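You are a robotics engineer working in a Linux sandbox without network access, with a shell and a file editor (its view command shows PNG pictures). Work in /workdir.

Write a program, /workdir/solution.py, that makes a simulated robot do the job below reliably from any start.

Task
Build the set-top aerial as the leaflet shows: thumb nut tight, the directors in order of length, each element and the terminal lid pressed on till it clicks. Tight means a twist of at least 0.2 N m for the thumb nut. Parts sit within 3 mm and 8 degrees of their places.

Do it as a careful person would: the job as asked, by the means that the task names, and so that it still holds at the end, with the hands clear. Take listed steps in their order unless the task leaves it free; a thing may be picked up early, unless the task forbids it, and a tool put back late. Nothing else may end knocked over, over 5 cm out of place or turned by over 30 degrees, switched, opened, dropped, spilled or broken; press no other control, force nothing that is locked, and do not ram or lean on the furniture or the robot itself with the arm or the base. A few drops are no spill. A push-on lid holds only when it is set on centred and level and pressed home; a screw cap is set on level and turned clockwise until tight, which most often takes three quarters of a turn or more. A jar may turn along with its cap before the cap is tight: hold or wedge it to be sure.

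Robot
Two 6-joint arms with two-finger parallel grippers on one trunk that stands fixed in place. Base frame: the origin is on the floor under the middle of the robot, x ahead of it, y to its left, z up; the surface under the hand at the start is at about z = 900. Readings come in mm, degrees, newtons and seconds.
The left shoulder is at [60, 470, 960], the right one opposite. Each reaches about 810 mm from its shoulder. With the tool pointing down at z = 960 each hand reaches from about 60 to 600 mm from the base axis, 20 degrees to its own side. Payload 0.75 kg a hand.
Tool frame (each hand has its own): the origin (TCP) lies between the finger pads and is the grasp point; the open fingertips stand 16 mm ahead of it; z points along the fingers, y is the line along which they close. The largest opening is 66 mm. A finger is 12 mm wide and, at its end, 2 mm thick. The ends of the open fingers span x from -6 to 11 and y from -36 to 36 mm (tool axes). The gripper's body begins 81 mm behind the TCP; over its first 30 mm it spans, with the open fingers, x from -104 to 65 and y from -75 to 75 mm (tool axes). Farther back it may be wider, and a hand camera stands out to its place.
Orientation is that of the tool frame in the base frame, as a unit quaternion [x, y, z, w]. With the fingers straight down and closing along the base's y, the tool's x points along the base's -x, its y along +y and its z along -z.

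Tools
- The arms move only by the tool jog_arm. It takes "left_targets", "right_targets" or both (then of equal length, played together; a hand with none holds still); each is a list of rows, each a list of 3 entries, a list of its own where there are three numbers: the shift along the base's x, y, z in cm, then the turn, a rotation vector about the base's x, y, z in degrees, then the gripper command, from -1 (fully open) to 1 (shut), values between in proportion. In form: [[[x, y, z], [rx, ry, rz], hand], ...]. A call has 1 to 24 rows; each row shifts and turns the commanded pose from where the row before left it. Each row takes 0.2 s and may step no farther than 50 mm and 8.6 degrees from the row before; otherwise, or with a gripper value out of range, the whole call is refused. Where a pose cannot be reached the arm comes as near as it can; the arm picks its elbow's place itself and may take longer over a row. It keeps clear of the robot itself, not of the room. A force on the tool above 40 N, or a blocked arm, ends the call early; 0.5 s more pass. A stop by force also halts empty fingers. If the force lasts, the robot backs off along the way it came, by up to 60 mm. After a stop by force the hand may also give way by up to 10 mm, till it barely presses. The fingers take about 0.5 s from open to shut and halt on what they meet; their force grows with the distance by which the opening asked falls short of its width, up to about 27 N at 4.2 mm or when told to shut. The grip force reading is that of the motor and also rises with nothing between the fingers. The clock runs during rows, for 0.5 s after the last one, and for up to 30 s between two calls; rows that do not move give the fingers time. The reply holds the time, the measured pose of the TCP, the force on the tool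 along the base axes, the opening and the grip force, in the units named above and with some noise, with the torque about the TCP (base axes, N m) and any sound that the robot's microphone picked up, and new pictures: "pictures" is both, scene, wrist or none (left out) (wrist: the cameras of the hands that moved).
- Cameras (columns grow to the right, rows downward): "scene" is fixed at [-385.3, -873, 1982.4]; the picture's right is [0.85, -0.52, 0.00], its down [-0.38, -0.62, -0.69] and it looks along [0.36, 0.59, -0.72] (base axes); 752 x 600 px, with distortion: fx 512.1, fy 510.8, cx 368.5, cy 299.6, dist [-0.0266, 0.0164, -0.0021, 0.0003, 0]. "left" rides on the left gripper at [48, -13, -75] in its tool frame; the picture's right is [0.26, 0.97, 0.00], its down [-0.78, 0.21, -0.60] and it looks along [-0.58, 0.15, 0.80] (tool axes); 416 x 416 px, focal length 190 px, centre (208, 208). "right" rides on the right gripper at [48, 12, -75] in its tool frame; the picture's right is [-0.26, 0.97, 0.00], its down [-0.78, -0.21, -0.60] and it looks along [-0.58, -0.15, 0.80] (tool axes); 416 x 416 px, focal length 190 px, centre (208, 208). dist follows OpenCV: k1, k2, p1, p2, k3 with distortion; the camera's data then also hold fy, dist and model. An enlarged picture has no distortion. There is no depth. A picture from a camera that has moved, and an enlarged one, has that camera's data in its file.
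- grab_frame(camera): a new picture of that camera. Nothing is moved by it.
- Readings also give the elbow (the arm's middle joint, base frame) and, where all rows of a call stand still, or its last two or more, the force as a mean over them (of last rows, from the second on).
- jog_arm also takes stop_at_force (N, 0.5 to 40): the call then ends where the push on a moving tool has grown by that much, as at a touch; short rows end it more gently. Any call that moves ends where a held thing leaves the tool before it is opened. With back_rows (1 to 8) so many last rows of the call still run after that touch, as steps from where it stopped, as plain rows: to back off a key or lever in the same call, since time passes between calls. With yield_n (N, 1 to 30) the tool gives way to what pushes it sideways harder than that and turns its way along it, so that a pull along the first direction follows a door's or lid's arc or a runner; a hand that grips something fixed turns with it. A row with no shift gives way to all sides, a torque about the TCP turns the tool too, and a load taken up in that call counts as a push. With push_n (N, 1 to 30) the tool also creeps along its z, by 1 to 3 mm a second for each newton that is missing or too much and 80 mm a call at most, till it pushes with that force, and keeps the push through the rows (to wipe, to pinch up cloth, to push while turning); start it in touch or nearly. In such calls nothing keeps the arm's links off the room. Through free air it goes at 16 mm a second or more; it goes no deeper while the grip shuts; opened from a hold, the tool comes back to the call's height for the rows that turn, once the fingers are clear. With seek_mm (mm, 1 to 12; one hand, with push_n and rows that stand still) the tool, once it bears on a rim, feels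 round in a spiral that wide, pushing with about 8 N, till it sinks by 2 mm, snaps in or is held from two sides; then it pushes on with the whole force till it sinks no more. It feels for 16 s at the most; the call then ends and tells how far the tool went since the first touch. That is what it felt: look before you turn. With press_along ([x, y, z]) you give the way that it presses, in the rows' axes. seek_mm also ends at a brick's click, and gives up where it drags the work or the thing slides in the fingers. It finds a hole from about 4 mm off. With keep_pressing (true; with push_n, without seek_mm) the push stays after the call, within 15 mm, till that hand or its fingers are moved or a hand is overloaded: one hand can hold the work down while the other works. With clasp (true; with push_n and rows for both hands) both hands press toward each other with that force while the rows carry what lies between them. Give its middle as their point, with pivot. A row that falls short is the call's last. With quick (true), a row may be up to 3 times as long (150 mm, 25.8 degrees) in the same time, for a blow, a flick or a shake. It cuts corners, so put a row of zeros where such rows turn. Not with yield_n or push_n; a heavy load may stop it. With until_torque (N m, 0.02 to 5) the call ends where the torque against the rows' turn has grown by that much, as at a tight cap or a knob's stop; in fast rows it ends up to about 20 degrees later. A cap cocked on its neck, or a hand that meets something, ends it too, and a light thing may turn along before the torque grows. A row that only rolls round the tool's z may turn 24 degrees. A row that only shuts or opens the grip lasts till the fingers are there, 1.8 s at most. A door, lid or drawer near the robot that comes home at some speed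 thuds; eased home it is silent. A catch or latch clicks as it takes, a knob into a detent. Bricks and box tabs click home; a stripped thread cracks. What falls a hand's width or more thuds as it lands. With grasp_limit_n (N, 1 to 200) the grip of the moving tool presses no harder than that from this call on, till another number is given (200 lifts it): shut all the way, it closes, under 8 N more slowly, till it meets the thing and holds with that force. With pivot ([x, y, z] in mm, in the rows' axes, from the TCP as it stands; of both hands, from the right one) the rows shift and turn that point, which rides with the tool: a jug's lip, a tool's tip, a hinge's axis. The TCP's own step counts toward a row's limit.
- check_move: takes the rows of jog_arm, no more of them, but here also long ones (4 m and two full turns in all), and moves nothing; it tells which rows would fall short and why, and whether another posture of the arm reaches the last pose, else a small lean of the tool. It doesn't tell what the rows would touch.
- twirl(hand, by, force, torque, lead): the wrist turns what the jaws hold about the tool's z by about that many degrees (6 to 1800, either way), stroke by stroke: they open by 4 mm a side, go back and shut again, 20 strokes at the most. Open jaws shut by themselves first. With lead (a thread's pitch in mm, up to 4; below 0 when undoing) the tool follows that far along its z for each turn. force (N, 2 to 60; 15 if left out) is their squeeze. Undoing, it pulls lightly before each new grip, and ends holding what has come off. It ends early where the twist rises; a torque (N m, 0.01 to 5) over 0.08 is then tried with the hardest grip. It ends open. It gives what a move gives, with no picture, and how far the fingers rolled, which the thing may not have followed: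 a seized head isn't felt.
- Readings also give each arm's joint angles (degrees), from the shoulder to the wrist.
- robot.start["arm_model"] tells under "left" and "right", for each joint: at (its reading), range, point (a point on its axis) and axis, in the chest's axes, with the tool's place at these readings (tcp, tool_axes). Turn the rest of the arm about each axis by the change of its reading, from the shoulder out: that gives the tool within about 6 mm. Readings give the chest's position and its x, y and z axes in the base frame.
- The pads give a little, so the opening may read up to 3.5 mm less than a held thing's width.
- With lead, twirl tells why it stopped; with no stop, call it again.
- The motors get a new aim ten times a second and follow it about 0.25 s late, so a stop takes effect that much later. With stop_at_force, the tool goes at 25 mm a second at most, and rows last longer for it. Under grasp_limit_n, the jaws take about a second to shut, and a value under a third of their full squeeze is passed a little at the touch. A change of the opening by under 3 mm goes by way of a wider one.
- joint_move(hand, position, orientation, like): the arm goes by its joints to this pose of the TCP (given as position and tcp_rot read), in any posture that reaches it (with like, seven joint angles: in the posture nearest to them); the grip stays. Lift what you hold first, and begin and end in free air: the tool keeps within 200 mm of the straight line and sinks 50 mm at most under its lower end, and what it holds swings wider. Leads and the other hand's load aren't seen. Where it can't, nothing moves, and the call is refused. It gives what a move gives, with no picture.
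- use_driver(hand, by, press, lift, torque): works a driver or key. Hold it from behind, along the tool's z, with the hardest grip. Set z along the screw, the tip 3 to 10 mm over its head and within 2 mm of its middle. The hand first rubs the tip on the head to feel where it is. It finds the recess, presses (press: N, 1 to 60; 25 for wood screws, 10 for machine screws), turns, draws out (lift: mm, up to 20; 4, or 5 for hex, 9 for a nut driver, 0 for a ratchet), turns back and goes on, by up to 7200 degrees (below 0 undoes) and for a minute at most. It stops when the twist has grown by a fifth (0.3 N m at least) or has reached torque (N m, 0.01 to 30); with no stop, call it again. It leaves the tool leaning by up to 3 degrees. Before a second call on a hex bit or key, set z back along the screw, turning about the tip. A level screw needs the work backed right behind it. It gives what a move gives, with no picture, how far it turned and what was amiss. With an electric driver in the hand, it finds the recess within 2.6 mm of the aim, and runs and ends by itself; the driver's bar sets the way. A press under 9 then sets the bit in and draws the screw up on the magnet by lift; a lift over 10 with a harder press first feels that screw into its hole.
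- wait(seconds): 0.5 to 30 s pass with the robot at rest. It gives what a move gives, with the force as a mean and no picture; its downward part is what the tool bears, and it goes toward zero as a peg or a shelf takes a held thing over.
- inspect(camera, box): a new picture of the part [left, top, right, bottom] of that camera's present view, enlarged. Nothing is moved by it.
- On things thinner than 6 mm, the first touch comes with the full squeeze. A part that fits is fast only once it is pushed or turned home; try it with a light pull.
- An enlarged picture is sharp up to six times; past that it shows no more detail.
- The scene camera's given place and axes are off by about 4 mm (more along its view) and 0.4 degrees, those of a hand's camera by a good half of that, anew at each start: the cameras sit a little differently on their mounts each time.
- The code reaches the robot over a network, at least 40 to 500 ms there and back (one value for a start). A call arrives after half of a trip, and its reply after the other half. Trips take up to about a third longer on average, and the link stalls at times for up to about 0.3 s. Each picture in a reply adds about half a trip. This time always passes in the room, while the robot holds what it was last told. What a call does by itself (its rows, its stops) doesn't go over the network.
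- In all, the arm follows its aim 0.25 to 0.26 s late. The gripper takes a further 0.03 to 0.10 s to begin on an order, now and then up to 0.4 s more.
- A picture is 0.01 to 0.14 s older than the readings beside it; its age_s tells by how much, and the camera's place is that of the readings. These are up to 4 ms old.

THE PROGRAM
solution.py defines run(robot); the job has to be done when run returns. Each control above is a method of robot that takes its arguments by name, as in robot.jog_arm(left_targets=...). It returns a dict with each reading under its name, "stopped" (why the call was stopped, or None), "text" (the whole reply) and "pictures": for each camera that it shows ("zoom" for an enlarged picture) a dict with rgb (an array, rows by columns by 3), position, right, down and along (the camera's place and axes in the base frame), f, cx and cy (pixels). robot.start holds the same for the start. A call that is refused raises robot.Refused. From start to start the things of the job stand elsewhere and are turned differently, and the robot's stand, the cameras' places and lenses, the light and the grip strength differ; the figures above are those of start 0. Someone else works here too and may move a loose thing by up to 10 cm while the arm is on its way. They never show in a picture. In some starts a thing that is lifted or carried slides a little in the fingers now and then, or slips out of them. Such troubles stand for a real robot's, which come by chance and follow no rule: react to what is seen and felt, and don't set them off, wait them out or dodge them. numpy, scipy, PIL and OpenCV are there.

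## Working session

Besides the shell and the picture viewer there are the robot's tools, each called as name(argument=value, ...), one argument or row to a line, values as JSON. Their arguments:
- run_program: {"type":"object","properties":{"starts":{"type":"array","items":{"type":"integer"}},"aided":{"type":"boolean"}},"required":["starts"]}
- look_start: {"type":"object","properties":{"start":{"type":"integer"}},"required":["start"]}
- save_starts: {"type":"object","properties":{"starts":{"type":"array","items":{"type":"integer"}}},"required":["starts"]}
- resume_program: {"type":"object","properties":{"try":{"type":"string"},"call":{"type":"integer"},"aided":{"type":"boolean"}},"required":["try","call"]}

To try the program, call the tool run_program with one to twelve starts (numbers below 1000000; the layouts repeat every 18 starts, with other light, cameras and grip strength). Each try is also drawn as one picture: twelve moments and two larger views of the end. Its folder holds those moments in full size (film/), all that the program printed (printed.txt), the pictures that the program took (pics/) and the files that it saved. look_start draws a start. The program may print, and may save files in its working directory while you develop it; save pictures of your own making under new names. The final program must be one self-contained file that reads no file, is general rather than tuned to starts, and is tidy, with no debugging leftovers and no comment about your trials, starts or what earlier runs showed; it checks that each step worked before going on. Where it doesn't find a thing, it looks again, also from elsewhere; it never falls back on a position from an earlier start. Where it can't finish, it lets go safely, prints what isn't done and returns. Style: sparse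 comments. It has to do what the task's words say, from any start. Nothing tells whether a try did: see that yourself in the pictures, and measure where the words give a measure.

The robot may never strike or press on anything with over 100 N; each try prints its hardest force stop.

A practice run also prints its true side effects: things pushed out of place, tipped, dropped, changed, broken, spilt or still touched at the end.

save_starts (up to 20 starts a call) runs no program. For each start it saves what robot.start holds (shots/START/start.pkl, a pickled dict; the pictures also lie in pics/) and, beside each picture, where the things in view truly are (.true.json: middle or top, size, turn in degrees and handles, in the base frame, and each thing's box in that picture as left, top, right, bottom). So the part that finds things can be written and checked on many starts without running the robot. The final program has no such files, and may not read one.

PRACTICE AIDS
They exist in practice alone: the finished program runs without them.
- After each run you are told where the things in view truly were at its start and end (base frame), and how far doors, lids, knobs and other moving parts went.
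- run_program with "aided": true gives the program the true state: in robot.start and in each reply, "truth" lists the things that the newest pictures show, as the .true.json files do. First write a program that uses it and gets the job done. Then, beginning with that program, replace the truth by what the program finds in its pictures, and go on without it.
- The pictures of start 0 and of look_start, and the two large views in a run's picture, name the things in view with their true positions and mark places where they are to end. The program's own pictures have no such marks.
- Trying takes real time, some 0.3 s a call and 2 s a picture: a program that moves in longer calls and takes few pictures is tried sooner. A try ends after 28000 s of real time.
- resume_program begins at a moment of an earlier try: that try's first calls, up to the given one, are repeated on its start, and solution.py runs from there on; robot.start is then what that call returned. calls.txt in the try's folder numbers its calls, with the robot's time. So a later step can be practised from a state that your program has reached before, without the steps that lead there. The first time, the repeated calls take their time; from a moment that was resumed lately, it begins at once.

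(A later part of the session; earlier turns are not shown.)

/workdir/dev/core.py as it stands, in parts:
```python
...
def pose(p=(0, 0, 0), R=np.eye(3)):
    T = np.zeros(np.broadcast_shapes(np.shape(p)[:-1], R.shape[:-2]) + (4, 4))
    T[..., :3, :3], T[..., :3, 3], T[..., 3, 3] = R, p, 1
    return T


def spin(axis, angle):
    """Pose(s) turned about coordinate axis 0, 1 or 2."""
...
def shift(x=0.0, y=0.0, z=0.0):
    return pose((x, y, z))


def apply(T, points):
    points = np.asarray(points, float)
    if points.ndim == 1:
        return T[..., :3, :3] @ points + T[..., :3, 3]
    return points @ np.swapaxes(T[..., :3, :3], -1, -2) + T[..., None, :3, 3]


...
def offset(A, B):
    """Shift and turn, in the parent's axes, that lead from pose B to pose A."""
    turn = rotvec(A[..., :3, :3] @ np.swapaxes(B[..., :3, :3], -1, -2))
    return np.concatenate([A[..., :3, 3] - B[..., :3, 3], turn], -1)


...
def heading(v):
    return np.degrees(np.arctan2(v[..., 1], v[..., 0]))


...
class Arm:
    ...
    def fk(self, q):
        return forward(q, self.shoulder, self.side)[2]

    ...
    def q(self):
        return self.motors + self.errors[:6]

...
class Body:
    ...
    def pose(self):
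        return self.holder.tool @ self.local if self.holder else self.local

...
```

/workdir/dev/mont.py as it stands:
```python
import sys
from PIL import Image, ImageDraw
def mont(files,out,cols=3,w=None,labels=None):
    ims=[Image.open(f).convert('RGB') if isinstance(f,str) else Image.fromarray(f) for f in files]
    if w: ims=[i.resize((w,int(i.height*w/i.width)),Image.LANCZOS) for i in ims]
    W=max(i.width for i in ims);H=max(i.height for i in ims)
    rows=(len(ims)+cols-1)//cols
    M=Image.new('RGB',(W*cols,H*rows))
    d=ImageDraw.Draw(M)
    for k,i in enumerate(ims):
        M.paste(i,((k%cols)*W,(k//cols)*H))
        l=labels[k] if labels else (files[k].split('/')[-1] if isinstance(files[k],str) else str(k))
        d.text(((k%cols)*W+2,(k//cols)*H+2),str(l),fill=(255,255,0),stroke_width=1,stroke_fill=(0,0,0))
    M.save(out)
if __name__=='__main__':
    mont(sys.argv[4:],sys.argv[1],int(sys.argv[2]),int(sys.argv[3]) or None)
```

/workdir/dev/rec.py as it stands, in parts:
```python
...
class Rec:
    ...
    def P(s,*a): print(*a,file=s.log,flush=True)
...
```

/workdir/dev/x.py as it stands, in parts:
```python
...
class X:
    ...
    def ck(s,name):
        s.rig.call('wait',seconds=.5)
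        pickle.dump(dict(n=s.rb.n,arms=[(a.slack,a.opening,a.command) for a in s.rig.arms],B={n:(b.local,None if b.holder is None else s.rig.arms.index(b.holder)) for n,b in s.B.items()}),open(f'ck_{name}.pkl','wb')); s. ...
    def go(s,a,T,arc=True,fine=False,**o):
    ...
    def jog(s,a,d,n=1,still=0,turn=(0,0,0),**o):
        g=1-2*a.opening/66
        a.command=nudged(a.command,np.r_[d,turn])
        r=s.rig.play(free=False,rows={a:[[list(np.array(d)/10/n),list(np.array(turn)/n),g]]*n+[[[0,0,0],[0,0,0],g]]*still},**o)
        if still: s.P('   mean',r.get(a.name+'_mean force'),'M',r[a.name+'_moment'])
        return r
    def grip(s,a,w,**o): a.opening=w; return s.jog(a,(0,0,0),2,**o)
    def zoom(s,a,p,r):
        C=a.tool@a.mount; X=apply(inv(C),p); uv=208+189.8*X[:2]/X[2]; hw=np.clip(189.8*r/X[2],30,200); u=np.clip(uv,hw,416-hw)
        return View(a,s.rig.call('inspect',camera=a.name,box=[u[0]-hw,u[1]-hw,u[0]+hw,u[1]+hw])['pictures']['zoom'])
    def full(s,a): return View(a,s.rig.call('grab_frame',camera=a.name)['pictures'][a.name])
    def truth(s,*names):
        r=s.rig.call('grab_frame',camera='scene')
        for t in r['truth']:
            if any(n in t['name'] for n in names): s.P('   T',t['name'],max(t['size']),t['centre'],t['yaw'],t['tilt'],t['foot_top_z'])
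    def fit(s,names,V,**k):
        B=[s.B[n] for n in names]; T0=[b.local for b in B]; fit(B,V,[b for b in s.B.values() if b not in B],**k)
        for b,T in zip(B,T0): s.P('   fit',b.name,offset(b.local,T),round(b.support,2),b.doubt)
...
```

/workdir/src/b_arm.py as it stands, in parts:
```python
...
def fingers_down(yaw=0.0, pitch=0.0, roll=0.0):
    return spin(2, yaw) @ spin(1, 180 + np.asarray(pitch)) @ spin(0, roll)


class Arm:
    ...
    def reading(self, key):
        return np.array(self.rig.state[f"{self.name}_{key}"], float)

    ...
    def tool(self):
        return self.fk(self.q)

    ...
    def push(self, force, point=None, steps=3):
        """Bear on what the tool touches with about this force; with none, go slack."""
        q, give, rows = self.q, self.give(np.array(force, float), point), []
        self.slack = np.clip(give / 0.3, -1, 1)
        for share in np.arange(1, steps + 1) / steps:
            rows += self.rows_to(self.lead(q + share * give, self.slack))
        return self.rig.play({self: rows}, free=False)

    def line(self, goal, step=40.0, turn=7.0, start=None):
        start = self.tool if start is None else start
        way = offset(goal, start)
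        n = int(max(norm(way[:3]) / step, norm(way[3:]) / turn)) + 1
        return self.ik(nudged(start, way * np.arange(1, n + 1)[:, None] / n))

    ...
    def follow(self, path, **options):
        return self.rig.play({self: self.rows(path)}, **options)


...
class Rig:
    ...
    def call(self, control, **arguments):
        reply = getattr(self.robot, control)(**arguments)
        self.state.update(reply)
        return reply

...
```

View /workdir/tmp/a.png

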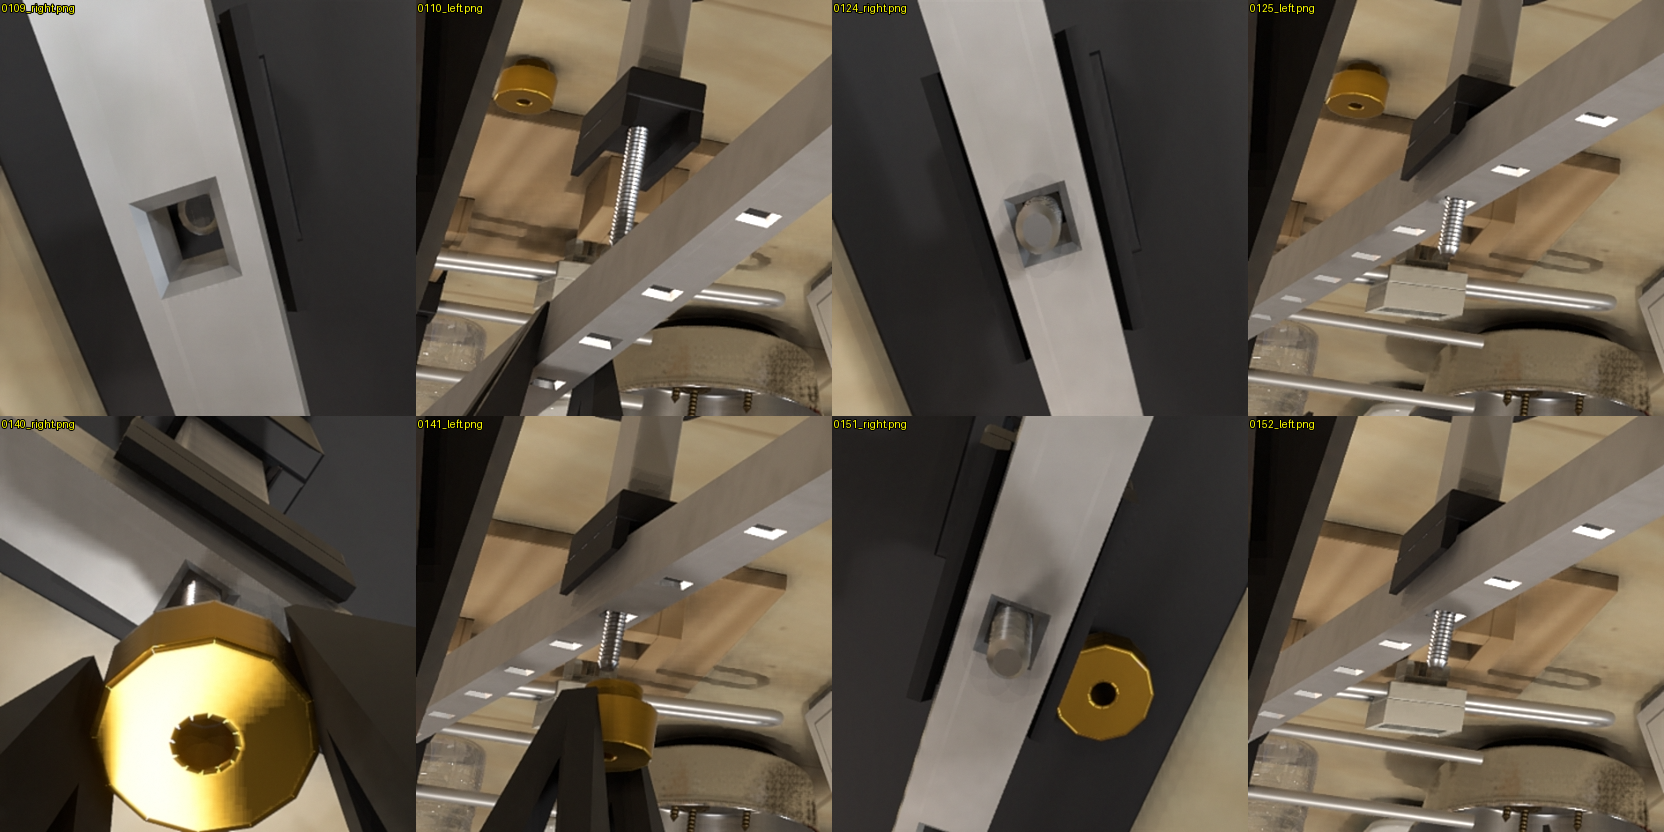

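```bash
cd /workdir; cat > solution.py <<'E'
import sys; sys.path.insert(0,'/workdir/dev')
from x import *
def run(robot):
    x=X(robot,0,('012_start0','nutabove')); R,L,B=x.R,x.L,x.B
    m=B['mast'].local; p=apply(m,(0,0,115)); B['boom'].local=m@shift(20,0,94.7)@spin(1,6)@shift(30)
    V=[x.zoom(R,p,40),x.zoom(L,p,40),x.zoom(L,p,150),x.full(R)]
    x.fit(['mast','boom','foot','nut'],V); m=B['mast'].local; x.P(offset(m,B['foot'].local),offset(B['boom'].local,m),apply(m,(0,0,126)),B['nut'].pose[:3,3])
    def goal(h): return pose(apply(m,(0,0,109.7+h)))@pose(-fingers_down(40)[:3,:3]@B['nut'].local[:3,3])@fingers_down(40)
    x.go(R,goal(21),arc=False,fine=True); x.truth('nut','mast'); x.zoom(L,p,40)
    for h in(17,13): R.follow(R.line(goal(h),step=4),free=False); x.P(offset(R.tool,goal(0)))
    R.push((0,0,-3)); x.P(offset(R.tool,goal(0))); x.truth('nut','boom')
    x.ck('nuton')
    for i in range(4): x.jog(R,(0,0,0),5,turn=(0,0,-35)); x.P(offset(R.tool,goal(0)),R.reading('moment')); x.truth('nut')
    x.zoom(L,p,40)
    R.push((0,0,3)); x.P(offset(R.tool,goal(0))); x.truth('nut','mast')
    R.push((0,0,-2)); x.P(offset(R.tool,goal(0))); x.truth('nut','mast')
    x.ck('started')
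    for i in range(4):
        r=x.rig.call('twirl',hand='right',by=1800,lead=1,torque=.3); x.P(offset(R.tool,goal(0)),r['time']); x.truth('nut','boom','foot'); x.zoom(R,p,30); x.zoom(L,p,40)
        if r['fingers rolled']<1700: break
    x.ck('twirled')
E
```

```text
(no output)
```

resume_program(
  try="012_start0",
  call=143,
  aided=true,
)

```text
start 0: the program ran to its end; ended at 238 s after 31 calls; force stops 0; side effects: ae blue is still touched; picture: runs/013_start0/film.png
truly, at the start (base frame, mm): aerial foot middle [491.0, -126.0, 923.0], turned -93.0 degrees; mast middle [380.0, -294.0, 963.0], turned 172.0 degrees; boom middle [275.0, -155.0, 907.0], turned -90.0 degrees; thumb nut middle [405.0, -381.0, 907.0], turned 74.0 degrees; reflector middle [405.0, -600.0, 954.0], turned -90.0 degrees; dipole middle [482.0, -547.0, 923.0], turned -95.0 degrees; director middle [425.0, 161.0, 926.0], turned -86.0 degrees; director middle [417.0, 269.0, 926.0], turned -86.0 degrees; director middle [484.0, 90.0, 919.0], turned -85.0 degrees; director middle [422.0, 197.0, 926.0], turned -86.0 degrees; director middle [281.0, 69.0, 926.0], turned 3.0 degrees; director middle [420.0, 233.0, 926.0], turned -86.0 degrees; director middle [243.0, 50.0, 911.0], turned -177.0 degrees; terminal lid middle [397.0, -667.0, 908.0], turned 173.0 degrees; director board middle [425.0, 161.0, 912.0], turned -86.0 degrees; fittings board middle [405.0, -520.0, 915.0], turned -90.0 degrees
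truly, at the end (base frame, mm): aerial foot middle [403.0, -149.0, 923.0], turned -96.0 degrees; mast middle [403.0, -150.0, 975.0], turned -96.0 degrees; boom middle [398.0, -201.0, 1012.0], turned -97.0 degrees; thumb nut middle [359.0, -177.0, 919.0], turned 3.0 degrees; reflector middle [405.0, -600.0, 954.0], turned -90.0 degrees; dipole middle [482.0, -547.0, 923.0], turned -95.0 degrees; director middle [425.0, 161.0, 926.0], turned -86.0 degrees; director middle [417.0, 269.0, 926.0], turned -86.0 degrees; director middle [484.0, 90.0, 919.0], turned -85.0 degrees; director middle [422.0, 197.0, 926.0], turned -86.0 degrees; director middle [326.0, 234.0, 1093.0], turned 10.0 degrees; director middle [420.0, 233.0, 926.0], turned -86.0 degrees; director middle [243.0, 50.0, 911.0], turned -177.0 degrees; terminal lid middle [397.0, -667.0, 908.0], turned 173.0 degrees; director board middle [425.0, 161.0, 912.0], turned -86.0 degrees; flat screwdriver middle [677.0, 237.0, 912.0], turned 32.0 degrees
```

```bash
cd /workdir; dev/lg
```

```text
 fit mast [-2.76 1.3 0.67 1.93 0.73 -0.69] 0.4 [0.58 0.69 0.38 0.43 0.36 0.51]
 fit boom [ 0.24 -1.14 0.37 -0.74 -15.28 -2.9 ] 0.49 [0.28 0.41 0.3 0.11 0.65 0.13]
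 fit foot [-2.86 0.1 0.32 0.09 0.03 -1.46] 0.6 [0.25 0.36 0.32 0.17 0.18 0.13]
 fit nut [ 0.28 -0.14 0.45 1.74 2.32 0.75] 0.53 [0.39 0.42 0.26 0.98 1.1 3.51]
[ 0.1 1.2 12.35 1.86 0.68 0.77] [ -1.61 -52.07 91.26 3.16 -16.7 -1.71] [ 404.3 -153.83 1038.65] [ 406.05 -150.93 1044.77]
#148 R [402.4 -150.0 1061.0] F[8.1 8.5 3.0] w23.1/27.7 
 err [-0.01 -0.3 -0.51 0.15 -0.24 -0.07]
 T mast 126.0 [403.0, -150.0, 975.0] -96.0 1 [912.0, 1039.0]
 T thumb nut 26.0 [404.0, -153.0, 1049.0] 110.0 0 [1042.0, 1057.0]
#151 R [402.9 -149.6 1057.5] F[-0.6 -0.4 0.1] w23.1/26.8 
[ 0.75 -0.6 17.01 -0. 0.19 -0.07]
#152 R [402.1 -149.5 1057.1] F[7.1 7.3 5.2] w23.1/26.9 
[-0.05 -0.5 16.59 0.18 0.01 -0.07]
#153 R [401.5 -149.6 1056.9] F[-6.0 -5.2 1.8] w23.1/27.2 
[-0.64 -0.6 16.42 -0.04 0.3 -0.07]
 T boom 464.0 [396.0, -201.0, 1012.0] -96.0 7 [977.0, 1046.0]
 T thumb nut 26.0 [403.0, -152.0, 1045.0] 110.0 0 [1038.0, 1053.0]
CK nuton 155
#156 R [401.1 -148.9 1057.1] F[-2.7 -2.8 5.0] w23.1/27.1 
[ -1.03 0.09 16.64 -0.64 0.07 -34.61] [-0.08 0.04 0.01]
 T thumb nut 26.0 [403.0, -152.0, 1045.0] 76.0 1 [1038.0, 1053.0]
#158 R [400.5 -149.0 1056.9] F[-5.0 -5.2 0.7] w23.1/26.5 
[ -1.62 -0.02 16.46 -1.05 -0.31 -69.53] [ 0.15 -0.11 0.02]
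 T thumb nut 26.0 [402.0, -152.0, 1046.0] 41.0 1 [1038.0, 1053.0]
#160 R [400.5 -147.8 1056.7] F[-5.5 -4.3 2.1] w23.1/27.2 
[ -1.61 1.17 16.3 -1.65 -0.99 -104.21] [ 0.13 -0.15 0.02]
 T thumb nut 26.0 [402.0, -152.0, 1046.0] 6.0 2 [1037.0, 1054.0]
#162 R [400.0 -147.3 1056.7] F[-5.7 -5.0 1.3] w23.1/26.8 
[ -2.1 1.68 16.33 -2.08 -1.61 -139.2 ] [ 0.06 -0.19 0.03]
 T thumb nut 26.0 [401.0, -151.0, 1046.0] -29.0 2 [1037.0, 1054.0]
#165 R [400.1 -147.4 1061.7] F[0.7 0.5 -3.7] w23.1/26.3 
[ -2.01 1.57 21.3 -1.39 -1.36 -139.37]
 T mast 126.0 [403.0, -150.0, 975.0] -96.0 1 [912.0, 1039.0]
 T thumb nut 26.0 [401.0, -152.0, 1050.0] -29.0 2 [1042.0, 1058.0]
#167 R [398.8 -147.7 1060.7] F[-5.5 -5.6 -3.5] w23.1/26.5 
[ -3.3 1.27 20.32 -1.95 -1.57 -139.36]
 T mast 126.0 [403.0, -150.0, 975.0] -96.0 1 [912.0, 1039.0]
 T thumb nut 26.0 [400.0, -152.0, 1050.0] -29.0 2 [1042.0, 1058.0]
CK started 169
#170 twir R [398.0 -148.3 1060.1] F[-2.4 -1.9 -1.6] w0.0/0.0 {'by': 1800, 'lead': 1, 'torque': 0.3} the grip shut on nothing ['heard: thud', 'fingers rolled: 0.0', 'strokes: 0', 'stopped: the grip shut on nothing']
[ -4.11 0.68 19.74 -2.09 -2.4 -163.46] 236.2
 T aerial foot 260.0 [403.0, -149.0, 923.0] -96.0 0 [900.0, 946.0]
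 T boom 464.0 [398.0, -201.0, 1012.0] -97.0 7 [978.0, 1046.0]
 T thumb nut 26.0 [359.0, -177.0, 919.0] 3.0 0 [912.0, 927.0]
CK twirled 174
```

```bash
cd /workdir; cat > solution.py <<'E'
import sys; sys.path.insert(0,'/workdir/dev')
from x import *
def run(robot):
    x=X(robot,0,('013_start0','nuton')); R,L,B=x.R,x.L,x.B
    m=B['mast'].local; p=apply(m,(0,0,115)); G=R.tool
    x.jog(R,(0,0,0),3,push_n=5,seek_mm=3); x.P(offset(R.tool,G)); x.truth('nut','mast'); x.zoom(L,p,30); x.zoom(R,B['nut'].middle,25)
    x.ck('sought')
    for i in range(4): x.jog(R,(0,0,0),5,turn=(0,0,-35),push_n=4); x.P(offset(R.tool,G),R.reading('moment')); x.truth('nut')
    x.zoom(L,p,30)
    x.jog(R,(0,0,0),3,push_n=15); x.P(offset(R.tool,G)); x.truth('nut','mast'); x.zoom(L,p,30)
    x.ck('started')
E
```

```text
(no output)
```

resume_program(
  try="013_start0",
  call=155,
  aided=true,
)

```text
start 0: the program ran to its end; ended at 239 s after 18 calls; force stops 0; side effects: ae nut is still touched; ae blue is still touched; picture: runs/014_start0/film.png
truly, at the start (base frame, mm): aerial foot middle [491.0, -126.0, 923.0], turned -93.0 degrees; mast middle [380.0, -294.0, 963.0], turned 172.0 degrees; boom middle [275.0, -155.0, 907.0], turned -90.0 degrees; thumb nut middle [405.0, -381.0, 907.0], turned 74.0 degrees; reflector middle [405.0, -600.0, 954.0], turned -90.0 degrees; dipole middle [482.0, -547.0, 923.0], turned -95.0 degrees; director middle [425.0, 161.0, 926.0], turned -86.0 degrees; director middle [417.0, 269.0, 926.0], turned -86.0 degrees; director middle [484.0, 90.0, 919.0], turned -85.0 degrees; director middle [422.0, 197.0, 926.0], turned -86.0 degrees; director middle [281.0, 69.0, 926.0], turned 3.0 degrees; director middle [420.0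, 233.0, 926.0], turned -86.0 degrees; director middle [243.0, 50.0, 911.0], turned -177.0 degrees; terminal lid middle [397.0, -667.0, 908.0], turned 173.0 degrees; director board middle [425.0, 161.0, 912.0], turned -86.0 degrees; fittings board middle [405.0, -520.0, 915.0], turned -90.0 degrees
truly, at the end (base frame, mm): aerial foot middle [403.0, -149.0, 923.0], turned -96.0 degrees; mast middle [403.0, -149.0, 975.0], turned -97.0 degrees; boom middle [397.0, -199.0, 1013.0], turned -98.0 degrees; thumb nut middle [404.0, -149.0, 1036.0], turned -31.0 degrees; reflector middle [405.0, -600.0, 954.0], turned -90.0 degrees; dipole middle [482.0, -547.0, 923.0], turned -95.0 degrees; director middle [425.0, 161.0, 926.0], turned -86.0 degrees; director middle [417.0, 269.0, 926.0], turned -86.0 degrees; director middle [484.0, 90.0, 919.0], turned -85.0 degrees; director middle [422.0, 197.0, 926.0], turned -86.0 degrees; director middle [326.0, 234.0, 1093.0], turned 10.0 degrees; director middle [420.0, 233.0, 926.0], turned -86.0 degrees; director middle [243.0, 50.0, 911.0], turned -177.0 degrees; terminal lid middle [397.0, -667.0, 908.0], turned 173.0 degrees; director board middle [425.0, 161.0, 912.0], turned -86.0 degrees; flat screwdriver middle [677.0, 237.0, 912.0], turned 32.0 degrees
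```

```bash
cd /workdir; dev/lg; rm tmp/a.png; cd $(ls -d runs/* | tail -1)/rec; python /workdir/dev/mont.py /workdir/tmp/a.png 4 0 *_left.png *_right.png; ls /workdir/tmp | head -50
```

```text
#156 R [404.0 -147.1 1056.6] F[2.6 2.6 16.9] w23.1/27.7 {'push_n': 5, 'seek_mm': 3} ['the right tool went since the first touch: [1.4, 1.2, -0.1]']
[ 2.51 2.29 -0.22 0.34 -0.24 0.47]
 T mast 126.0 [403.0, -149.0, 975.0] -96.0 1 [911.0, 1038.0]
 T thumb nut 26.0 [405.0, -150.0, 1045.0] 111.0 1 [1038.0, 1053.0]
CK sought 160
#161 R [402.9 -147.4 1056.7] F[-1.4 -1.8 8.2] w23.1/27.2 {'push_n': 4} 
[ 1.42 1.99 -0.1 -0.2 -0.18 -34.43] [-0.1 0.16 0.03]
 T thumb nut 26.0 [404.0, -150.0, 1045.0] 75.0 0 [1038.0, 1053.0]
#163 R [403.2 -147.4 1050.5] F[0.9 0.3 2.6] w23.1/27.2 {'push_n': 4} 
[ 1.73 1.99 -6.23 -1.46 -0.56 -69.57] [-0.14 0.04 0. ]
 T thumb nut 26.0 [405.0, -151.0, 1039.0] 40.0 1 [1031.0, 1047.0]
#165 R [403.0 -146.1 1047.5] F[-3.3 -2.3 4.9] w23.1/27.4 {'push_n': 4} 
[ 1.55 3.28 -9.24 -1.35 -1.18 -104.3 ] [ 0.16 -0.2 0.05]
 T thumb nut 26.0 [404.0, -150.0, 1036.0] 5.0 1 [1029.0, 1044.0]
#167 R [402.5 -145.9 1047.3] F[-4.9 -4.8 6.4] w23.1/27.7 {'push_n': 4} 
[ 1.05 3.48 -9.43 -1.59 -1.5 -139.63] [ 0.18 -0.14 0.05]
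 T thumb nut 26.0 [403.0, -150.0, 1036.0] -30.0 1 [1028.0, 1044.0]
#170 R [403.0 -145.4 1046.8] F[1.5 3.3 18.9] w23.1/27.5 {'push_n': 15} 
[ 1.55 3.98 -9.98 -0.61 -1.15 -139.73]
 T mast 126.0 [403.0, -149.0, 975.0] -97.0 1 [912.0, 1038.0]
 T thumb nut 26.0 [404.0, -149.0, 1036.0] -31.0 1 [1028.0, 1044.0]
CK started 173
a.png
an.py
ba0.pkl
boom.png
c1.txt
c2.txt
col.pkl
dipole.png
director.png
f1.txt
f2.txt
foot.png
lid.png
m.png
m0.png
m10.png
m16.png
m2.png
mast.png
nut.png
reflector.png
```

View /workdir/tmp/a.png

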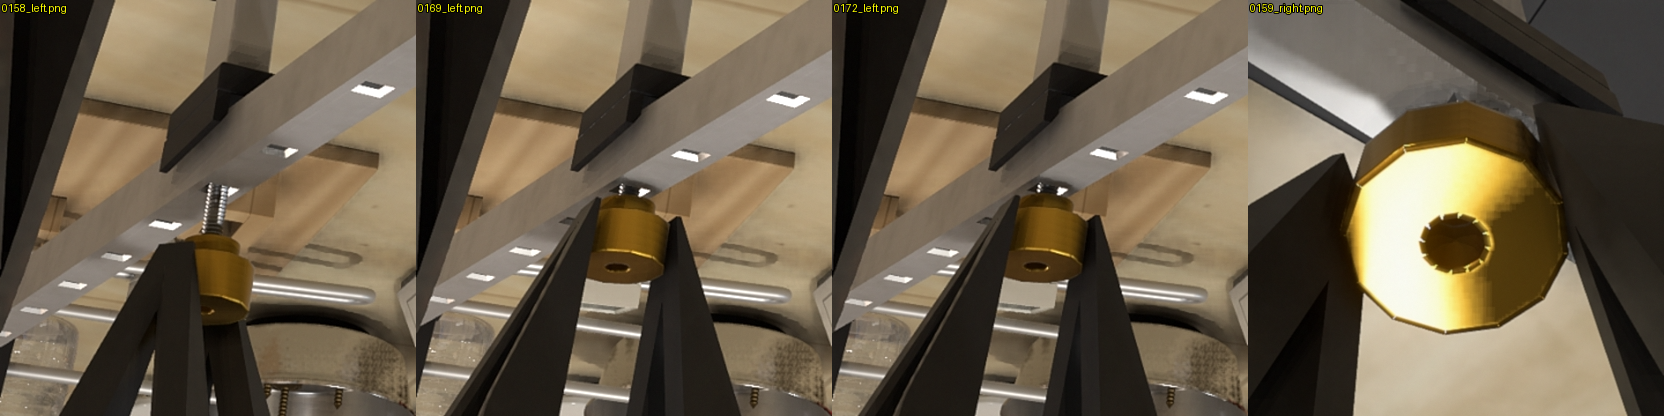

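```bash
cd /workdir; cat > solution.py <<'E'
import sys; sys.path.insert(0,'/workdir/dev')
from x import *
def run(robot):
    x=X(robot,0,('014_start0','started')); R,L,B=x.R,x.L,x.B
    m=B['mast'].local; p=apply(m,(0,0,115)); G=R.tool
    for i in range(8):
        r=x.rig.call('twirl',hand='right',by=600,lead=1,torque=.3); x.P(offset(R.tool,G),r['time'],R.q); x.truth('nut','boom'); x.zoom(L,p,30)
        if r['fingers rolled']<550: break
    x.ck('twirled')
E
```

```text
(no output)
```

resume_program(
  try="014_start0",
  call=173,
  aided=true,
)

```text
start 0: the program ran to its end; ended at 275 s after 4 calls; force stops 0; side effects: ae blue is still touched; picture: runs/015_start0/film.png
truly, at the start (base frame, mm): aerial foot middle [491.0, -126.0, 923.0], turned -93.0 degrees; mast middle [380.0, -294.0, 963.0], turned 172.0 degrees; boom middle [275.0, -155.0, 907.0], turned -90.0 degrees; thumb nut middle [405.0, -381.0, 907.0], turned 74.0 degrees; reflector middle [405.0, -600.0, 954.0], turned -90.0 degrees; dipole middle [482.0, -547.0, 923.0], turned -95.0 degrees; director middle [425.0, 161.0, 926.0], turned -86.0 degrees; director middle [417.0, 269.0, 926.0], turned -86.0 degrees; director middle [484.0, 90.0, 919.0], turned -85.0 degrees; director middle [422.0, 197.0, 926.0], turned -86.0 degrees; director middle [281.0, 69.0, 926.0], turned 3.0 degrees; director middle [420.0, 233.0, 926.0], turned -86.0 degrees; director middle [243.0, 50.0, 911.0], turned -177.0 degrees; terminal lid middle [397.0, -667.0, 908.0], turned 173.0 degrees; director board middle [425.0, 161.0, 912.0], turned -86.0 degrees; fittings board middle [405.0, -520.0, 915.0], turned -90.0 degrees
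truly, at the end (base frame, mm): aerial foot middle [403.0, -149.0, 923.0], turned -96.0 degrees; mast middle [402.0, -150.0, 975.0], turned -96.0 degrees; boom middle [396.0, -201.0, 1012.0], turned -96.0 degrees; thumb nut middle [401.0, -151.0, 1036.0], turned -32.0 degrees; reflector middle [405.0, -600.0, 954.0], turned -90.0 degrees; dipole middle [482.0, -547.0, 923.0], turned -95.0 degrees; director middle [425.0, 161.0, 926.0], turned -86.0 degrees; director middle [417.0, 269.0, 926.0], turned -86.0 degrees; director middle [484.0, 90.0, 919.0], turned -85.0 degrees; director middle [422.0, 197.0, 926.0], turned -86.0 degrees; director middle [326.0, 234.0, 1094.0], turned 10.0 degrees; director middle [420.0, 233.0, 926.0], turned -86.0 degrees; director middle [243.0, 50.0, 911.0], turned -177.0 degrees; terminal lid middle [397.0, -667.0, 908.0], turned 173.0 degrees; director board middle [425.0, 161.0, 912.0], turned -86.0 degrees; flat screwdriver middle [677.0, 237.0, 912.0], turned 32.0 degrees
```

```bash
cd /workdir; dev/lg; rm tmp/a.png; cd $(ls -d runs/* | tail -1)/rec; python /workdir/dev/mont.py /workdir/tmp/a.png 4 300 *_left.png
```

```text
#174 twir R [404.3 -145.2 1077.5] F[-0.2 0.7 -2.1] w66.0/0.0 {'by': 600, 'lead': 1, 'torque': 0.3} the force on the tool changed by as much as was asked; the commanded pose is now the measured one ['stopped: the force on the tool changed by as much as was asked; the commanded pose is now the measured one', 'fingers rolled: 0.0', 'strokes: 0']
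[ 1.3 0.08 30.85 -2.05 1.21 11.52] 273.6 [ 43.83 26.46 48.85 -1.72 107.13 131.63]
 T boom 464.0 [396.0, -201.0, 1012.0] -96.0 7 [978.0, 1046.0]
 T thumb nut 26.0 [401.0, -151.0, 1036.0] -32.0 1 [1029.0, 1044.0]
CK twirled 177
```

View /workdir/tmp/a.png

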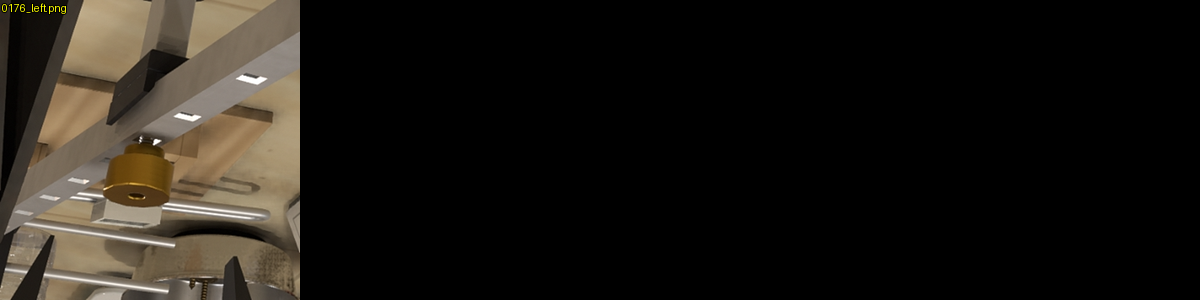

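```bash
cd /workdir; cat > solution.py <<'E'
import sys; sys.path.insert(0,'/workdir/dev')
from x import *
def run(robot):
    x=X(robot,0,('015_start0','twirled')); R,L,B=x.R,x.L,x.B
    m=B['mast'].local; p=apply(m,(0,0,120)); R.opening=45; R.slack*=0; R.command=R.fk(R.motors); n=B['nut']; n.holder=None; n.local=m@shift(z=117)
    x.fit(['nut'],[x.zoom(L,p,30),x.zoom(R,p,30)]); c=apply(n.local,(0,0,20)); x.P(c)
    az=heading(c-R.shoulder)
    def at(q6,c): return pose(c)@fingers_down(az-q6)
    x.go(R,shift(z=25)@at(-150,c)); x.go(R,at(-150,c),arc=False,fine=True); x.P(R.q)
    for i in range(8):
        x.grip(R,0); R.push((0,0,-2)); c=R.tool[:3,3]
        for k in range(3):
            z=R.command[:3,2]
            r=x.jog(R,(0,0,0),12,turn=z*96,until_torque=.25); x.P(R.tool[:3,3]-c,R.q[5],R.reading('moment'))
            if r['stopped']: break
        x.truth('nut','boom')
        if r['stopped']: break
        R.push((0,0,0)); x.grip(R,40); c=R.tool[:3,3]; x.go(R,at(-150,c),fine=True)
    x.zoom(L,p,30); x.jog(R,(0,0,0),1,3)
    x.ck('twirled')
E
```

```text
(no output)
```

resume_program(
  try="015_start0",
  call=177,
  aided=true,
)

```text
start 0: the program ran to its end; ended at 499 s after 110 calls; force stops 0; side effects: ae blue is still touched; picture: runs/016_start0/film.png
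truly, at the start (base frame, mm): aerial foot middle [491.0, -126.0, 923.0], turned -93.0 degrees; mast middle [380.0, -294.0, 963.0], turned 172.0 degrees; boom middle [275.0, -155.0, 907.0], turned -90.0 degrees; thumb nut middle [405.0, -381.0, 907.0], turned 74.0 degrees; reflector middle [405.0, -600.0, 954.0], turned -90.0 degrees; dipole middle [482.0, -547.0, 923.0], turned -95.0 degrees; director middle [425.0, 161.0, 926.0], turned -86.0 degrees; director middle [417.0, 269.0, 926.0], turned -86.0 degrees; director middle [484.0, 90.0, 919.0], turned -85.0 degrees; director middle [422.0, 197.0, 926.0], turned -86.0 degrees; director middle [281.0, 69.0, 926.0], turned 3.0 degrees; director middle [420.0, 233.0, 926.0], turned -86.0 degrees; director middle [243.0, 50.0, 911.0], turned -177.0 degrees; terminal lid middle [397.0, -667.0, 908.0], turned 173.0 degrees; director board middle [425.0, 161.0, 912.0], turned -86.0 degrees; fittings board middle [405.0, -520.0, 915.0], turned -90.0 degrees
truly, at the end (base frame, mm): aerial foot middle [363.0, -179.0, 923.0], turned -82.0 degrees; mast middle [363.0, -180.0, 975.0], turned -82.0 degrees; boom middle [370.0, -231.0, 1013.0], turned -82.0 degrees; thumb nut middle [362.0, -181.0, 1032.0], turned 139.0 degrees; reflector middle [405.0, -600.0, 954.0], turned -90.0 degrees; dipole middle [482.0, -547.0, 923.0], turned -95.0 degrees; director middle [425.0, 161.0, 926.0], turned -86.0 degrees; director middle [417.0, 269.0, 926.0], turned -86.0 degrees; director middle [484.0, 90.0, 919.0], turned -85.0 degrees; director middle [422.0, 197.0, 926.0], turned -86.0 degrees; director middle [326.0, 234.0, 1094.0], turned 10.0 degrees; director middle [420.0, 233.0, 926.0], turned -86.0 degrees; director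 middle [243.0, 50.0, 911.0], turned -177.0 degrees; terminal lid middle [397.0, -667.0, 908.0], turned 173.0 degrees; director board middle [425.0, 161.0, 912.0], turned -86.0 degrees; flat screwdriver middle [677.0, 237.0, 912.0], turned 32.0 degrees
```

```bash
cd /workdir; dev/lg | grep -v '^ e '
```

```text
 fit nut [-2.66 0.3 -0.26 -0.42 -1.92 2.72] 0.61 [0.44 0.62 0.46 0.76 1.01 3.09]
[ 401.13 -153.76 1049.38]
#180 R [399.7 -151.4 1095.9] F[2.6 2.6 2.7] w45.1/0.0 
#181 R [398.0 -150.7 1085.8] F[8.4 7.4 4.9] w45.1/0.1 
 err [-1.62 -1.28 13.49 -0.82 -1.4 -0.51]
#182 R [399.8 -149.4 1047.8] F[8.2 7.8 3.1] w45.1/0.1 
 err [ 0.19 0.06 0.53 -0.15 -0.16 0.05]
[ 43.23 21.2 63. -0.22 95.78 -149.99]
#183 R [399.4 -148.9 1048.0] F[7.7 7.4 1.4] w24.8/26.9 
#184 R [399.4 -149.2 1047.7] F[1.2 1.1 4.9] w24.8/27.0 
#185 R [398.8 -147.8 1047.2] F[-1.4 -1.2 3.1] w24.8/27.2 {'until_torque': 0.25} 
[-0.59 1.39 -0.5 ] -54.41175716991113 [0.05 0.12 0.01]
#186 R [398.5 -147.7 1047.0] F[-1.1 -0.7 0.9] w24.8/26.9 {'until_torque': 0.25} 
[-0.88 1.49 -0.7 ] 41.507539658262644 [0.11 0.03 0.06]
#187 R [398.6 -148.1 1046.7] F[-4.6 -3.9 0.7] w24.8/27.2 {'until_torque': 0.25} 
[-0.79 1.1 -0.98] 137.54624837273843 [ 0.26 -0.11 0.02]
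 T boom 464.0 [395.0, -200.0, 1012.0] -96.0 6 [979.0, 1045.0]
 T thumb nut 26.0 [400.0, -151.0, 1036.0] 41.0 2 [1028.0, 1043.0]
#189 R [399.1 -148.3 1046.8] F[0.5 0.4 0.1] w24.8/26.7 
#190 R [399.0 -148.3 1046.9] F[3.6 3.5 1.5] w39.9/0.1 
#191 R [399.2 -148.7 1050.1] F[-4.8 -4.6 -2.3] w39.9/0.1 
#192 R [399.5 -148.5 1049.1] F[1.5 1.5 2.2] w39.9/0.0 
#193 R [398.4 -148.1 1043.5] F[1.3 1.0 2.8] w39.9/0.1 
#194 R [399.6 -148.2 1050.3] F[-4.6 -4.1 -3.8] w39.9/0.0 
#195 R [399.4 -148.2 1046.0] F[3.9 4.1 3.1] w39.9/0.1 
 err [ 0.4 0.1 -0.9 -0.05 -0.04 -0.06]
#196 R [398.8 -148.1 1045.1] F[0.8 0.3 0.5] w23.2/27.3 
#197 R [399.0 -148.0 1044.8] F[5.1 4.8 9.4] w23.2/27.3 
#198 R [399.6 -147.6 1044.3] F[0.7 1.3 5.2] w23.1/27.0 {'until_torque': 0.25} 
[ 0.6 0.4 -0.52] -54.540658498562436 [ 0.2 -0.11 0.02]
#199 R [398.4 -147.8 1044.0] F[3.2 3.4 3.6] w23.1/27.4 {'until_torque': 0.25} 
[-0.6 0.2 -0.82] 41.45443736406653 [0.05 0.09 0.05]
#200 R [398.3 -148.3 1043.7] F[0.8 0.7 3.3] w23.1/26.9 {'until_torque': 0.25} 
[-0.7 -0.3 -1.1] 137.75749092951278 [0.04 0.06 0.07]
 T boom 464.0 [395.0, -201.0, 1012.0] -96.0 7 [977.0, 1047.0]
 T thumb nut 26.0 [400.0, -152.0, 1035.0] 109.0 2 [1027.0, 1043.0]
#202 R [398.4 -148.2 1043.7] F[0.9 0.3 0.6] w23.1/27.0 
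#203 R [398.6 -148.1 1042.0] F[5.9 4.7 3.3] w40.4/0.1 
#204 R [394.5 -140.3 1043.7] F[7.8 12.4 2.1] w39.5/0.0 
#205 R [399.2 -150.2 1045.0] F[3.0 2.2 0.3] w40.3/0.1 
#206 R [396.6 -147.3 1038.6] F[-4.5 -4.8 -2.5] w40.3/0.1 
#207 R [399.8 -148.7 1043.5] F[0.9 1.1 -2.2] w40.3/0.1 
#208 R [399.2 -147.3 1041.2] F[6.6 7.1 1.9] w40.3/0.0 
#209 R [398.4 -147.8 1040.7] F[7.6 7.0 2.6] w40.3/0.0 
 err [-0.2 0.31 -1.3 0.05 0.09 0.05]
#210 R [398.5 -147.8 1040.3] F[7.9 7.8 3.5] w0.1/20.7 
#211 R [398.5 -147.8 1038.8] F[-1.7 -0.8 0.4] w0.1/20.2 
#212 R [398.2 -147.7 1037.2] F[2.2 2.3 0.7] w0.1/20.5 {'until_torque': 0.25} 
[-0.3 0.1 -1.58] -53.91152834534555 [-0.01 0. 0.03]
#213 R [398.1 -147.8 1037.0] F[-2.1 -2.2 -0.5] w0.1/20.6 {'until_torque': 0.25} 
[-0.39 -0. -1.78] 42.154517110857 [ 0.08 -0.11 0.01]
#214 R [397.9 -148.3 1033.5] F[-1.7 -0.8 -0.9] w0.1/20.5 {'until_torque': 0.25} 
[-0.59 -0.5 -5.26] 138.29049384157778 [ 0.15 -0.09 0.02]
 T boom 464.0 [377.0, -220.0, 1012.0] -85.0 7 [978.0, 1046.0]
 T thumb nut 26.0 [373.0, -171.0, 1035.0] 16.0 1 [1027.0, 1042.0]
#216 R [397.6 -148.3 1033.7] F[-0.3 -1.3 -1.6] w0.1/20.4 
#217 R [399.0 -147.9 1034.9] F[1.8 1.3 -0.4] w39.5/0.1 
#218 R [397.9 -148.0 1036.4] F[5.9 7.8 3.7] w40.2/0.0 
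#219 R [398.8 -148.2 1038.0] F[4.6 4.1 0.0] w40.1/0.1 
#220 R [398.5 -148.5 1031.6] F[0.4 0.4 2.9] w40.1/0.1 
#221 R [398.6 -147.3 1034.0] F[-3.5 -4.5 -1.5] w40.1/0.0 
#222 R [399.7 -147.6 1036.7] F[6.3 7.0 3.0] w40.1/0.1 
#223 R [399.2 -148.3 1035.3] F[8.3 7.4 2.3] w40.1/0.1 
 err [ 0.19 -0.39 0.38 -0.04 -0.15 -0.07]
#224 R [399.2 -148.3 1035.3] F[6.5 6.6 3.4] w0.1/21.2 
#225 R [398.8 -147.7 1034.7] F[-0.8 -1.5 1.4] w0.1/21.4 
#226 R [398.8 -148.0 1031.0] F[-2.2 -2.0 -0.7] w0.1/20.8 {'until_torque': 0.25} 
[ 0. -0.3 -3.69] -54.31834842578461 [ 0.12 -0.11 0.01]
#227 R [398.4 -148.5 1031.0] F[-6.1 -6.4 -3.6] w0.1/21.7 {'until_torque': 0.25} 
[-0.4 -0.8 -3.66] 41.96007903044318 [ 0.12 -0.14 0.05]
#228 R [398.8 -147.6 1031.4] F[-0.4 -1.4 1.5] w0.1/20.9 {'until_torque': 0.25} 
[ 0.01 0.1 -3.26] 137.9126210117361 [-0.1 0.03 -0.01]
 T boom 464.0 [374.0, -223.0, 1012.0] -83.0 7 [978.0, 1046.0]
 T thumb nut 26.0 [368.0, -174.0, 1034.0] -163.0 1 [1026.0, 1042.0]
#230 R [399.1 -147.5 1031.4] F[2.4 2.1 2.3] w0.1/21.2 
#231 R [399.3 -147.2 1031.4] F[3.2 2.7 1.1] w40.2/0.0 
#232 R [400.1 -147.0 1031.0] F[6.8 7.7 2.4] w40.2/0.0 
#233 R [399.9 -146.6 1031.9] F[6.6 6.9 2.1] w40.2/0.0 
#234 R [399.6 -148.0 1031.4] F[-1.4 -1.2 0.4] w40.2/0.0 
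#235 R [398.4 -146.6 1029.6] F[-5.5 -6.1 -2.5] w40.2/0.0 
#236 R [399.4 -146.2 1031.3] F[0.3 2.3 -2.0] w40.2/0.1 
#237 R [399.5 -147.8 1032.8] F[4.9 4.2 1.1] w40.2/0.1 
 err [ 0.18 -0.59 1.37 0.3 0.01 0.16]
#238 R [399.4 -148.0 1033.0] F[4.1 3.4 0.6] w0.0/20.9 
#239 R [399.2 -149.5 1030.1] F[-4.3 -3.3 -1.1] w0.0/21.1 
#240 R [398.6 -148.4 1029.2] F[-1.8 -1.8 -0.2] w0.0/21.0 {'until_torque': 0.25} 
[-0.59 1.1 -0.89] -54.17144845892596 [ 0.02 -0.04 0.01]
#241 R [398.7 -147.4 1025.0] F[5.1 5.0 2.7] w0.0/21.7 {'until_torque': 0.25} 
[-0.48 2.1 -5.11] 41.69160478466413 [-0.16 0.1 0.03]
#242 R [399.8 -149.4 1025.9] F[0.0 -0.8 0.5] w0.0/20.6 {'until_torque': 0.25} 
[ 0.6 0.1 -4.2] 137.83554333900838 [-0.07 0. 0.02]
 T boom 464.0 [372.0, -224.0, 1012.0] -83.0 7 [978.0, 1047.0]
 T thumb nut 26.0 [366.0, -175.0, 1034.0] 55.0 2 [1026.0, 1042.0]
#244 R [401.3 -149.9 1026.0] F[2.9 2.6 1.8] w0.0/21.1 
#245 R [401.5 -149.6 1026.0] F[3.1 3.1 2.0] w39.9/0.0 
#246 R [400.3 -150.6 1026.2] F[3.5 4.1 -0.2] w39.9/0.1 
#247 R [401.9 -151.4 1030.3] F[1.0 1.2 -1.0] w40.1/0.0 
#248 R [400.3 -147.4 1019.6] F[-2.7 -2.0 -0.9] w40.1/0.0 
#249 R [401.7 -150.0 1026.0] F[3.1 4.2 -0.9] w40.1/0.0 
 err [ 0.19 -0.39 -0.01 -0.17 0.07 0.16]
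#250 R [401.8 -150.1 1028.5] F[6.1 5.9 2.4] w0.0/21.4 
#251 R [402.2 -150.6 1026.2] F[2.0 3.1 3.0] w0.0/21.0 
#252 R [401.5 -152.6 1026.6] F[-7.1 -5.7 -3.7] w0.0/21.2 {'until_torque': 0.25} 
[-0.71 -1.99 0.45] -54.24811798486133 [ 0.07 -0.13 0. ]
#253 R [401.5 -151.0 1026.4] F[-1.1 -0.9 -0.2] w0.0/21.0 {'until_torque': 0.25} 
[-0.7 -0.4 0.26] 41.98788093949203 [ 0. -0.03 0.01]
#254 R [401.6 -150.2 1026.3] F[-2.3 -2.4 -0.4] w0.0/21.0 {'until_torque': 0.25} 
[-0.6 0.41 0.15] 137.70527177048294 [ 0. -0.11 0. ]
 T boom 464.0 [372.0, -226.0, 1012.0] -82.0 6 [980.0, 1044.0]
 T thumb nut 26.0 [365.0, -177.0, 1033.0] -129.0 1 [1025.0, 1041.0]
#256 R [400.9 -150.0 1027.9] F[-3.7 -3.2 -3.5] w0.0/21.0 
#257 R [401.0 -150.0 1028.1] F[-0.9 -0.2 -1.3] w39.8/0.1 
#258 R [401.6 -149.6 1031.1] F[7.2 5.4 1.7] w39.8/0.1 
#259 R [399.6 -149.5 1030.2] F[2.3 0.3 -0.8] w39.8/0.1 
#260 R [402.1 -150.7 1027.2] F[-6.5 -6.0 -3.3] w39.8/0.1 
#261 R [401.6 -149.7 1029.4] F[4.2 4.3 -0.2] w39.8/0.1 
#262 R [400.9 -150.2 1027.4] F[7.6 7.5 1.9] w39.8/0.1 
 err [-0.1 -0.21 -0.73 0.17 0.11 0.16]
#263 R [400.7 -150.4 1027.1] F[7.6 7.2 2.5] w0.0/21.5 
#264 R [401.1 -151.6 1025.0] F[-2.4 -2.2 0.3] w0.0/21.0 
#265 R [401.0 -151.3 1023.5] F[-0.5 -1.7 -1.5] w0.0/21.3 {'until_torque': 0.25} 
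[-0.1 0.3 -1.47] -54.50452296570302 [ 0.12 -0.14 -0.02]
#266 R [400.9 -151.2 1023.3] F[0.0 -1.1 0.6] w0.0/21.1 {'until_torque': 0.25} 
[-0.19 0.4 -1.66] 41.53146554841632 [ 0. -0.08 0.02]
#267 R [401.4 -150.2 1022.2] F[2.4 2.9 2.2] w0.0/20.8 {'until_torque': 0.25} 
[ 0.31 1.4 -2.77] 137.4903369378126 [-0.13 0.06 0. ]
 T boom 464.0 [371.0, -226.0, 1012.0] -83.0 6 [983.0, 1042.0]
 T thumb nut 26.0 [365.0, -177.0, 1033.0] 102.0 2 [1025.0, 1041.0]
#269 R [401.3 -150.2 1022.2] F[-0.5 -1.3 0.1] w0.0/21.1 
#270 R [401.4 -150.1 1022.3] F[-0.7 -1.3 -0.9] w40.1/0.0 
#271 R [401.6 -151.5 1023.6] F[-1.2 -2.3 -3.7] w40.1/0.1 
#272 R [401.1 -150.2 1023.6] F[4.9 4.0 1.9] w40.1/0.0 
 err [-0.3 -0.1 1.27 0.1 -0.25 -0.18]
#273 R [400.9 -150.5 1023.8] F[3.5 2.4 -0.7] w0.0/21.0 
#274 R [401.2 -150.2 1020.6] F[-2.4 -1.3 0.7] w0.0/21.4 
#275 R [401.5 -149.7 1017.0] F[3.5 1.6 1.9] w0.0/21.1 {'until_torque': 0.25} 
[ 0.31 0.5 -3.58] -54.516780584506456 [-0.05 -0.05 0. ]
#276 R [401.9 -150.4 1014.8] F[5.0 3.6 2.2] w0.0/21.5 {'until_torque': 0.25} 
[ 0.7 -0.2 -5.79] 41.85590201173642 [ 0. 0.12 -0.02]
#277 R [400.7 -152.1 1015.6] F[-1.7 -2.8 -1.8] w0.0/20.9 {'until_torque': 0.25} 
[-0.5 -1.89 -4.95] 138.113823775508 [-0.04 0. -0.02]
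 T boom 464.0 [371.0, -227.0, 1013.0] -83.0 5 [987.0, 1038.0]
 T thumb nut 26.0 [364.0, -178.0, 1032.0] -83.0 1 [1024.0, 1040.0]
#279 R [400.8 -152.0 1015.7] F[2.2 2.5 2.2] w0.0/20.8 
#280 R [403.8 -153.2 1017.6] F[0.6 -0.3 -1.7] w39.2/0.0 
#281 R [403.4 -153.7 1016.7] F[0.6 0.0 -2.7] w40.2/0.1 
#282 R [404.8 -154.1 1019.2] F[3.0 3.0 1.0] w40.2/0.0 
#283 R [403.7 -152.6 1014.1] F[-0.9 -0.5 1.1] w40.2/0.1 
#284 R [404.0 -153.4 1017.8] F[2.3 2.4 -2.2] w40.2/0.2 
 err [ 0.18 -0.18 0.19 -0.17 0.19 0.04]
#286 R [403.9 -153.5 1018.9] F[2.3 2.0 -2.4] w40.2/0.1 
 mean [1.29, 1.44, -2.36] M [-0.04, -0.05, -0.02]
CK twirled 287
```

```bash
cd /workdir; cat > solution.py <<'E'
import sys; sys.path.insert(0,'/workdir/dev')
from x import *
def run(robot):
    x=X(robot,0,('015_start0','twirled')); R,L,B=x.R,x.L,x.B
    m=B['mast'].local; p=apply(m,(0,0,120)); R.opening=45; R.slack*=0; R.command=R.fk(R.motors); n=B['nut']; n.holder=None; n.local=m@shift(z=117)
    x.fit(['nut'],[x.zoom(L,p,30),x.zoom(R,p,30)]); c=apply(n.local,(0,0,22)); x.P(c)
    az=heading(c-R.shoulder)
    def at(q6,c): return pose(c)@fingers_down(az-q6)
    x.go(R,shift(z=25)@at(-150,c)); x.go(R,at(-150,c),arc=False,fine=True); q0=R.q; c=R.tool[:3,3]
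    for i in range(16):
        x.grip(R,0)
        if R.width<20: break
        r=x.jog(R,(0,0,0),20,turn=R.command[:3,2]*300,until_torque=.2); x.P(R.tool[:3,3]-c,R.q[5],R.reading('moment'),r['time'])
        x.truth('nut','boom')
        if r['stopped']: break
        x.grip(R,40); x.jog(R,(0,0,0),13,turn=R.command[:3,2]*-300)
    x.zoom(L,p,30); x.jog(R,(0,0,0),1,3)
    x.ck('snug')
    for i in range(8): x.jog(R,(0,0,0),2,3,turn=R.command[:3,2]*3); x.P(R.q[5]); x.truth('nut','foot')
    x.ck('tight')
E
```

```text
(no output)
```

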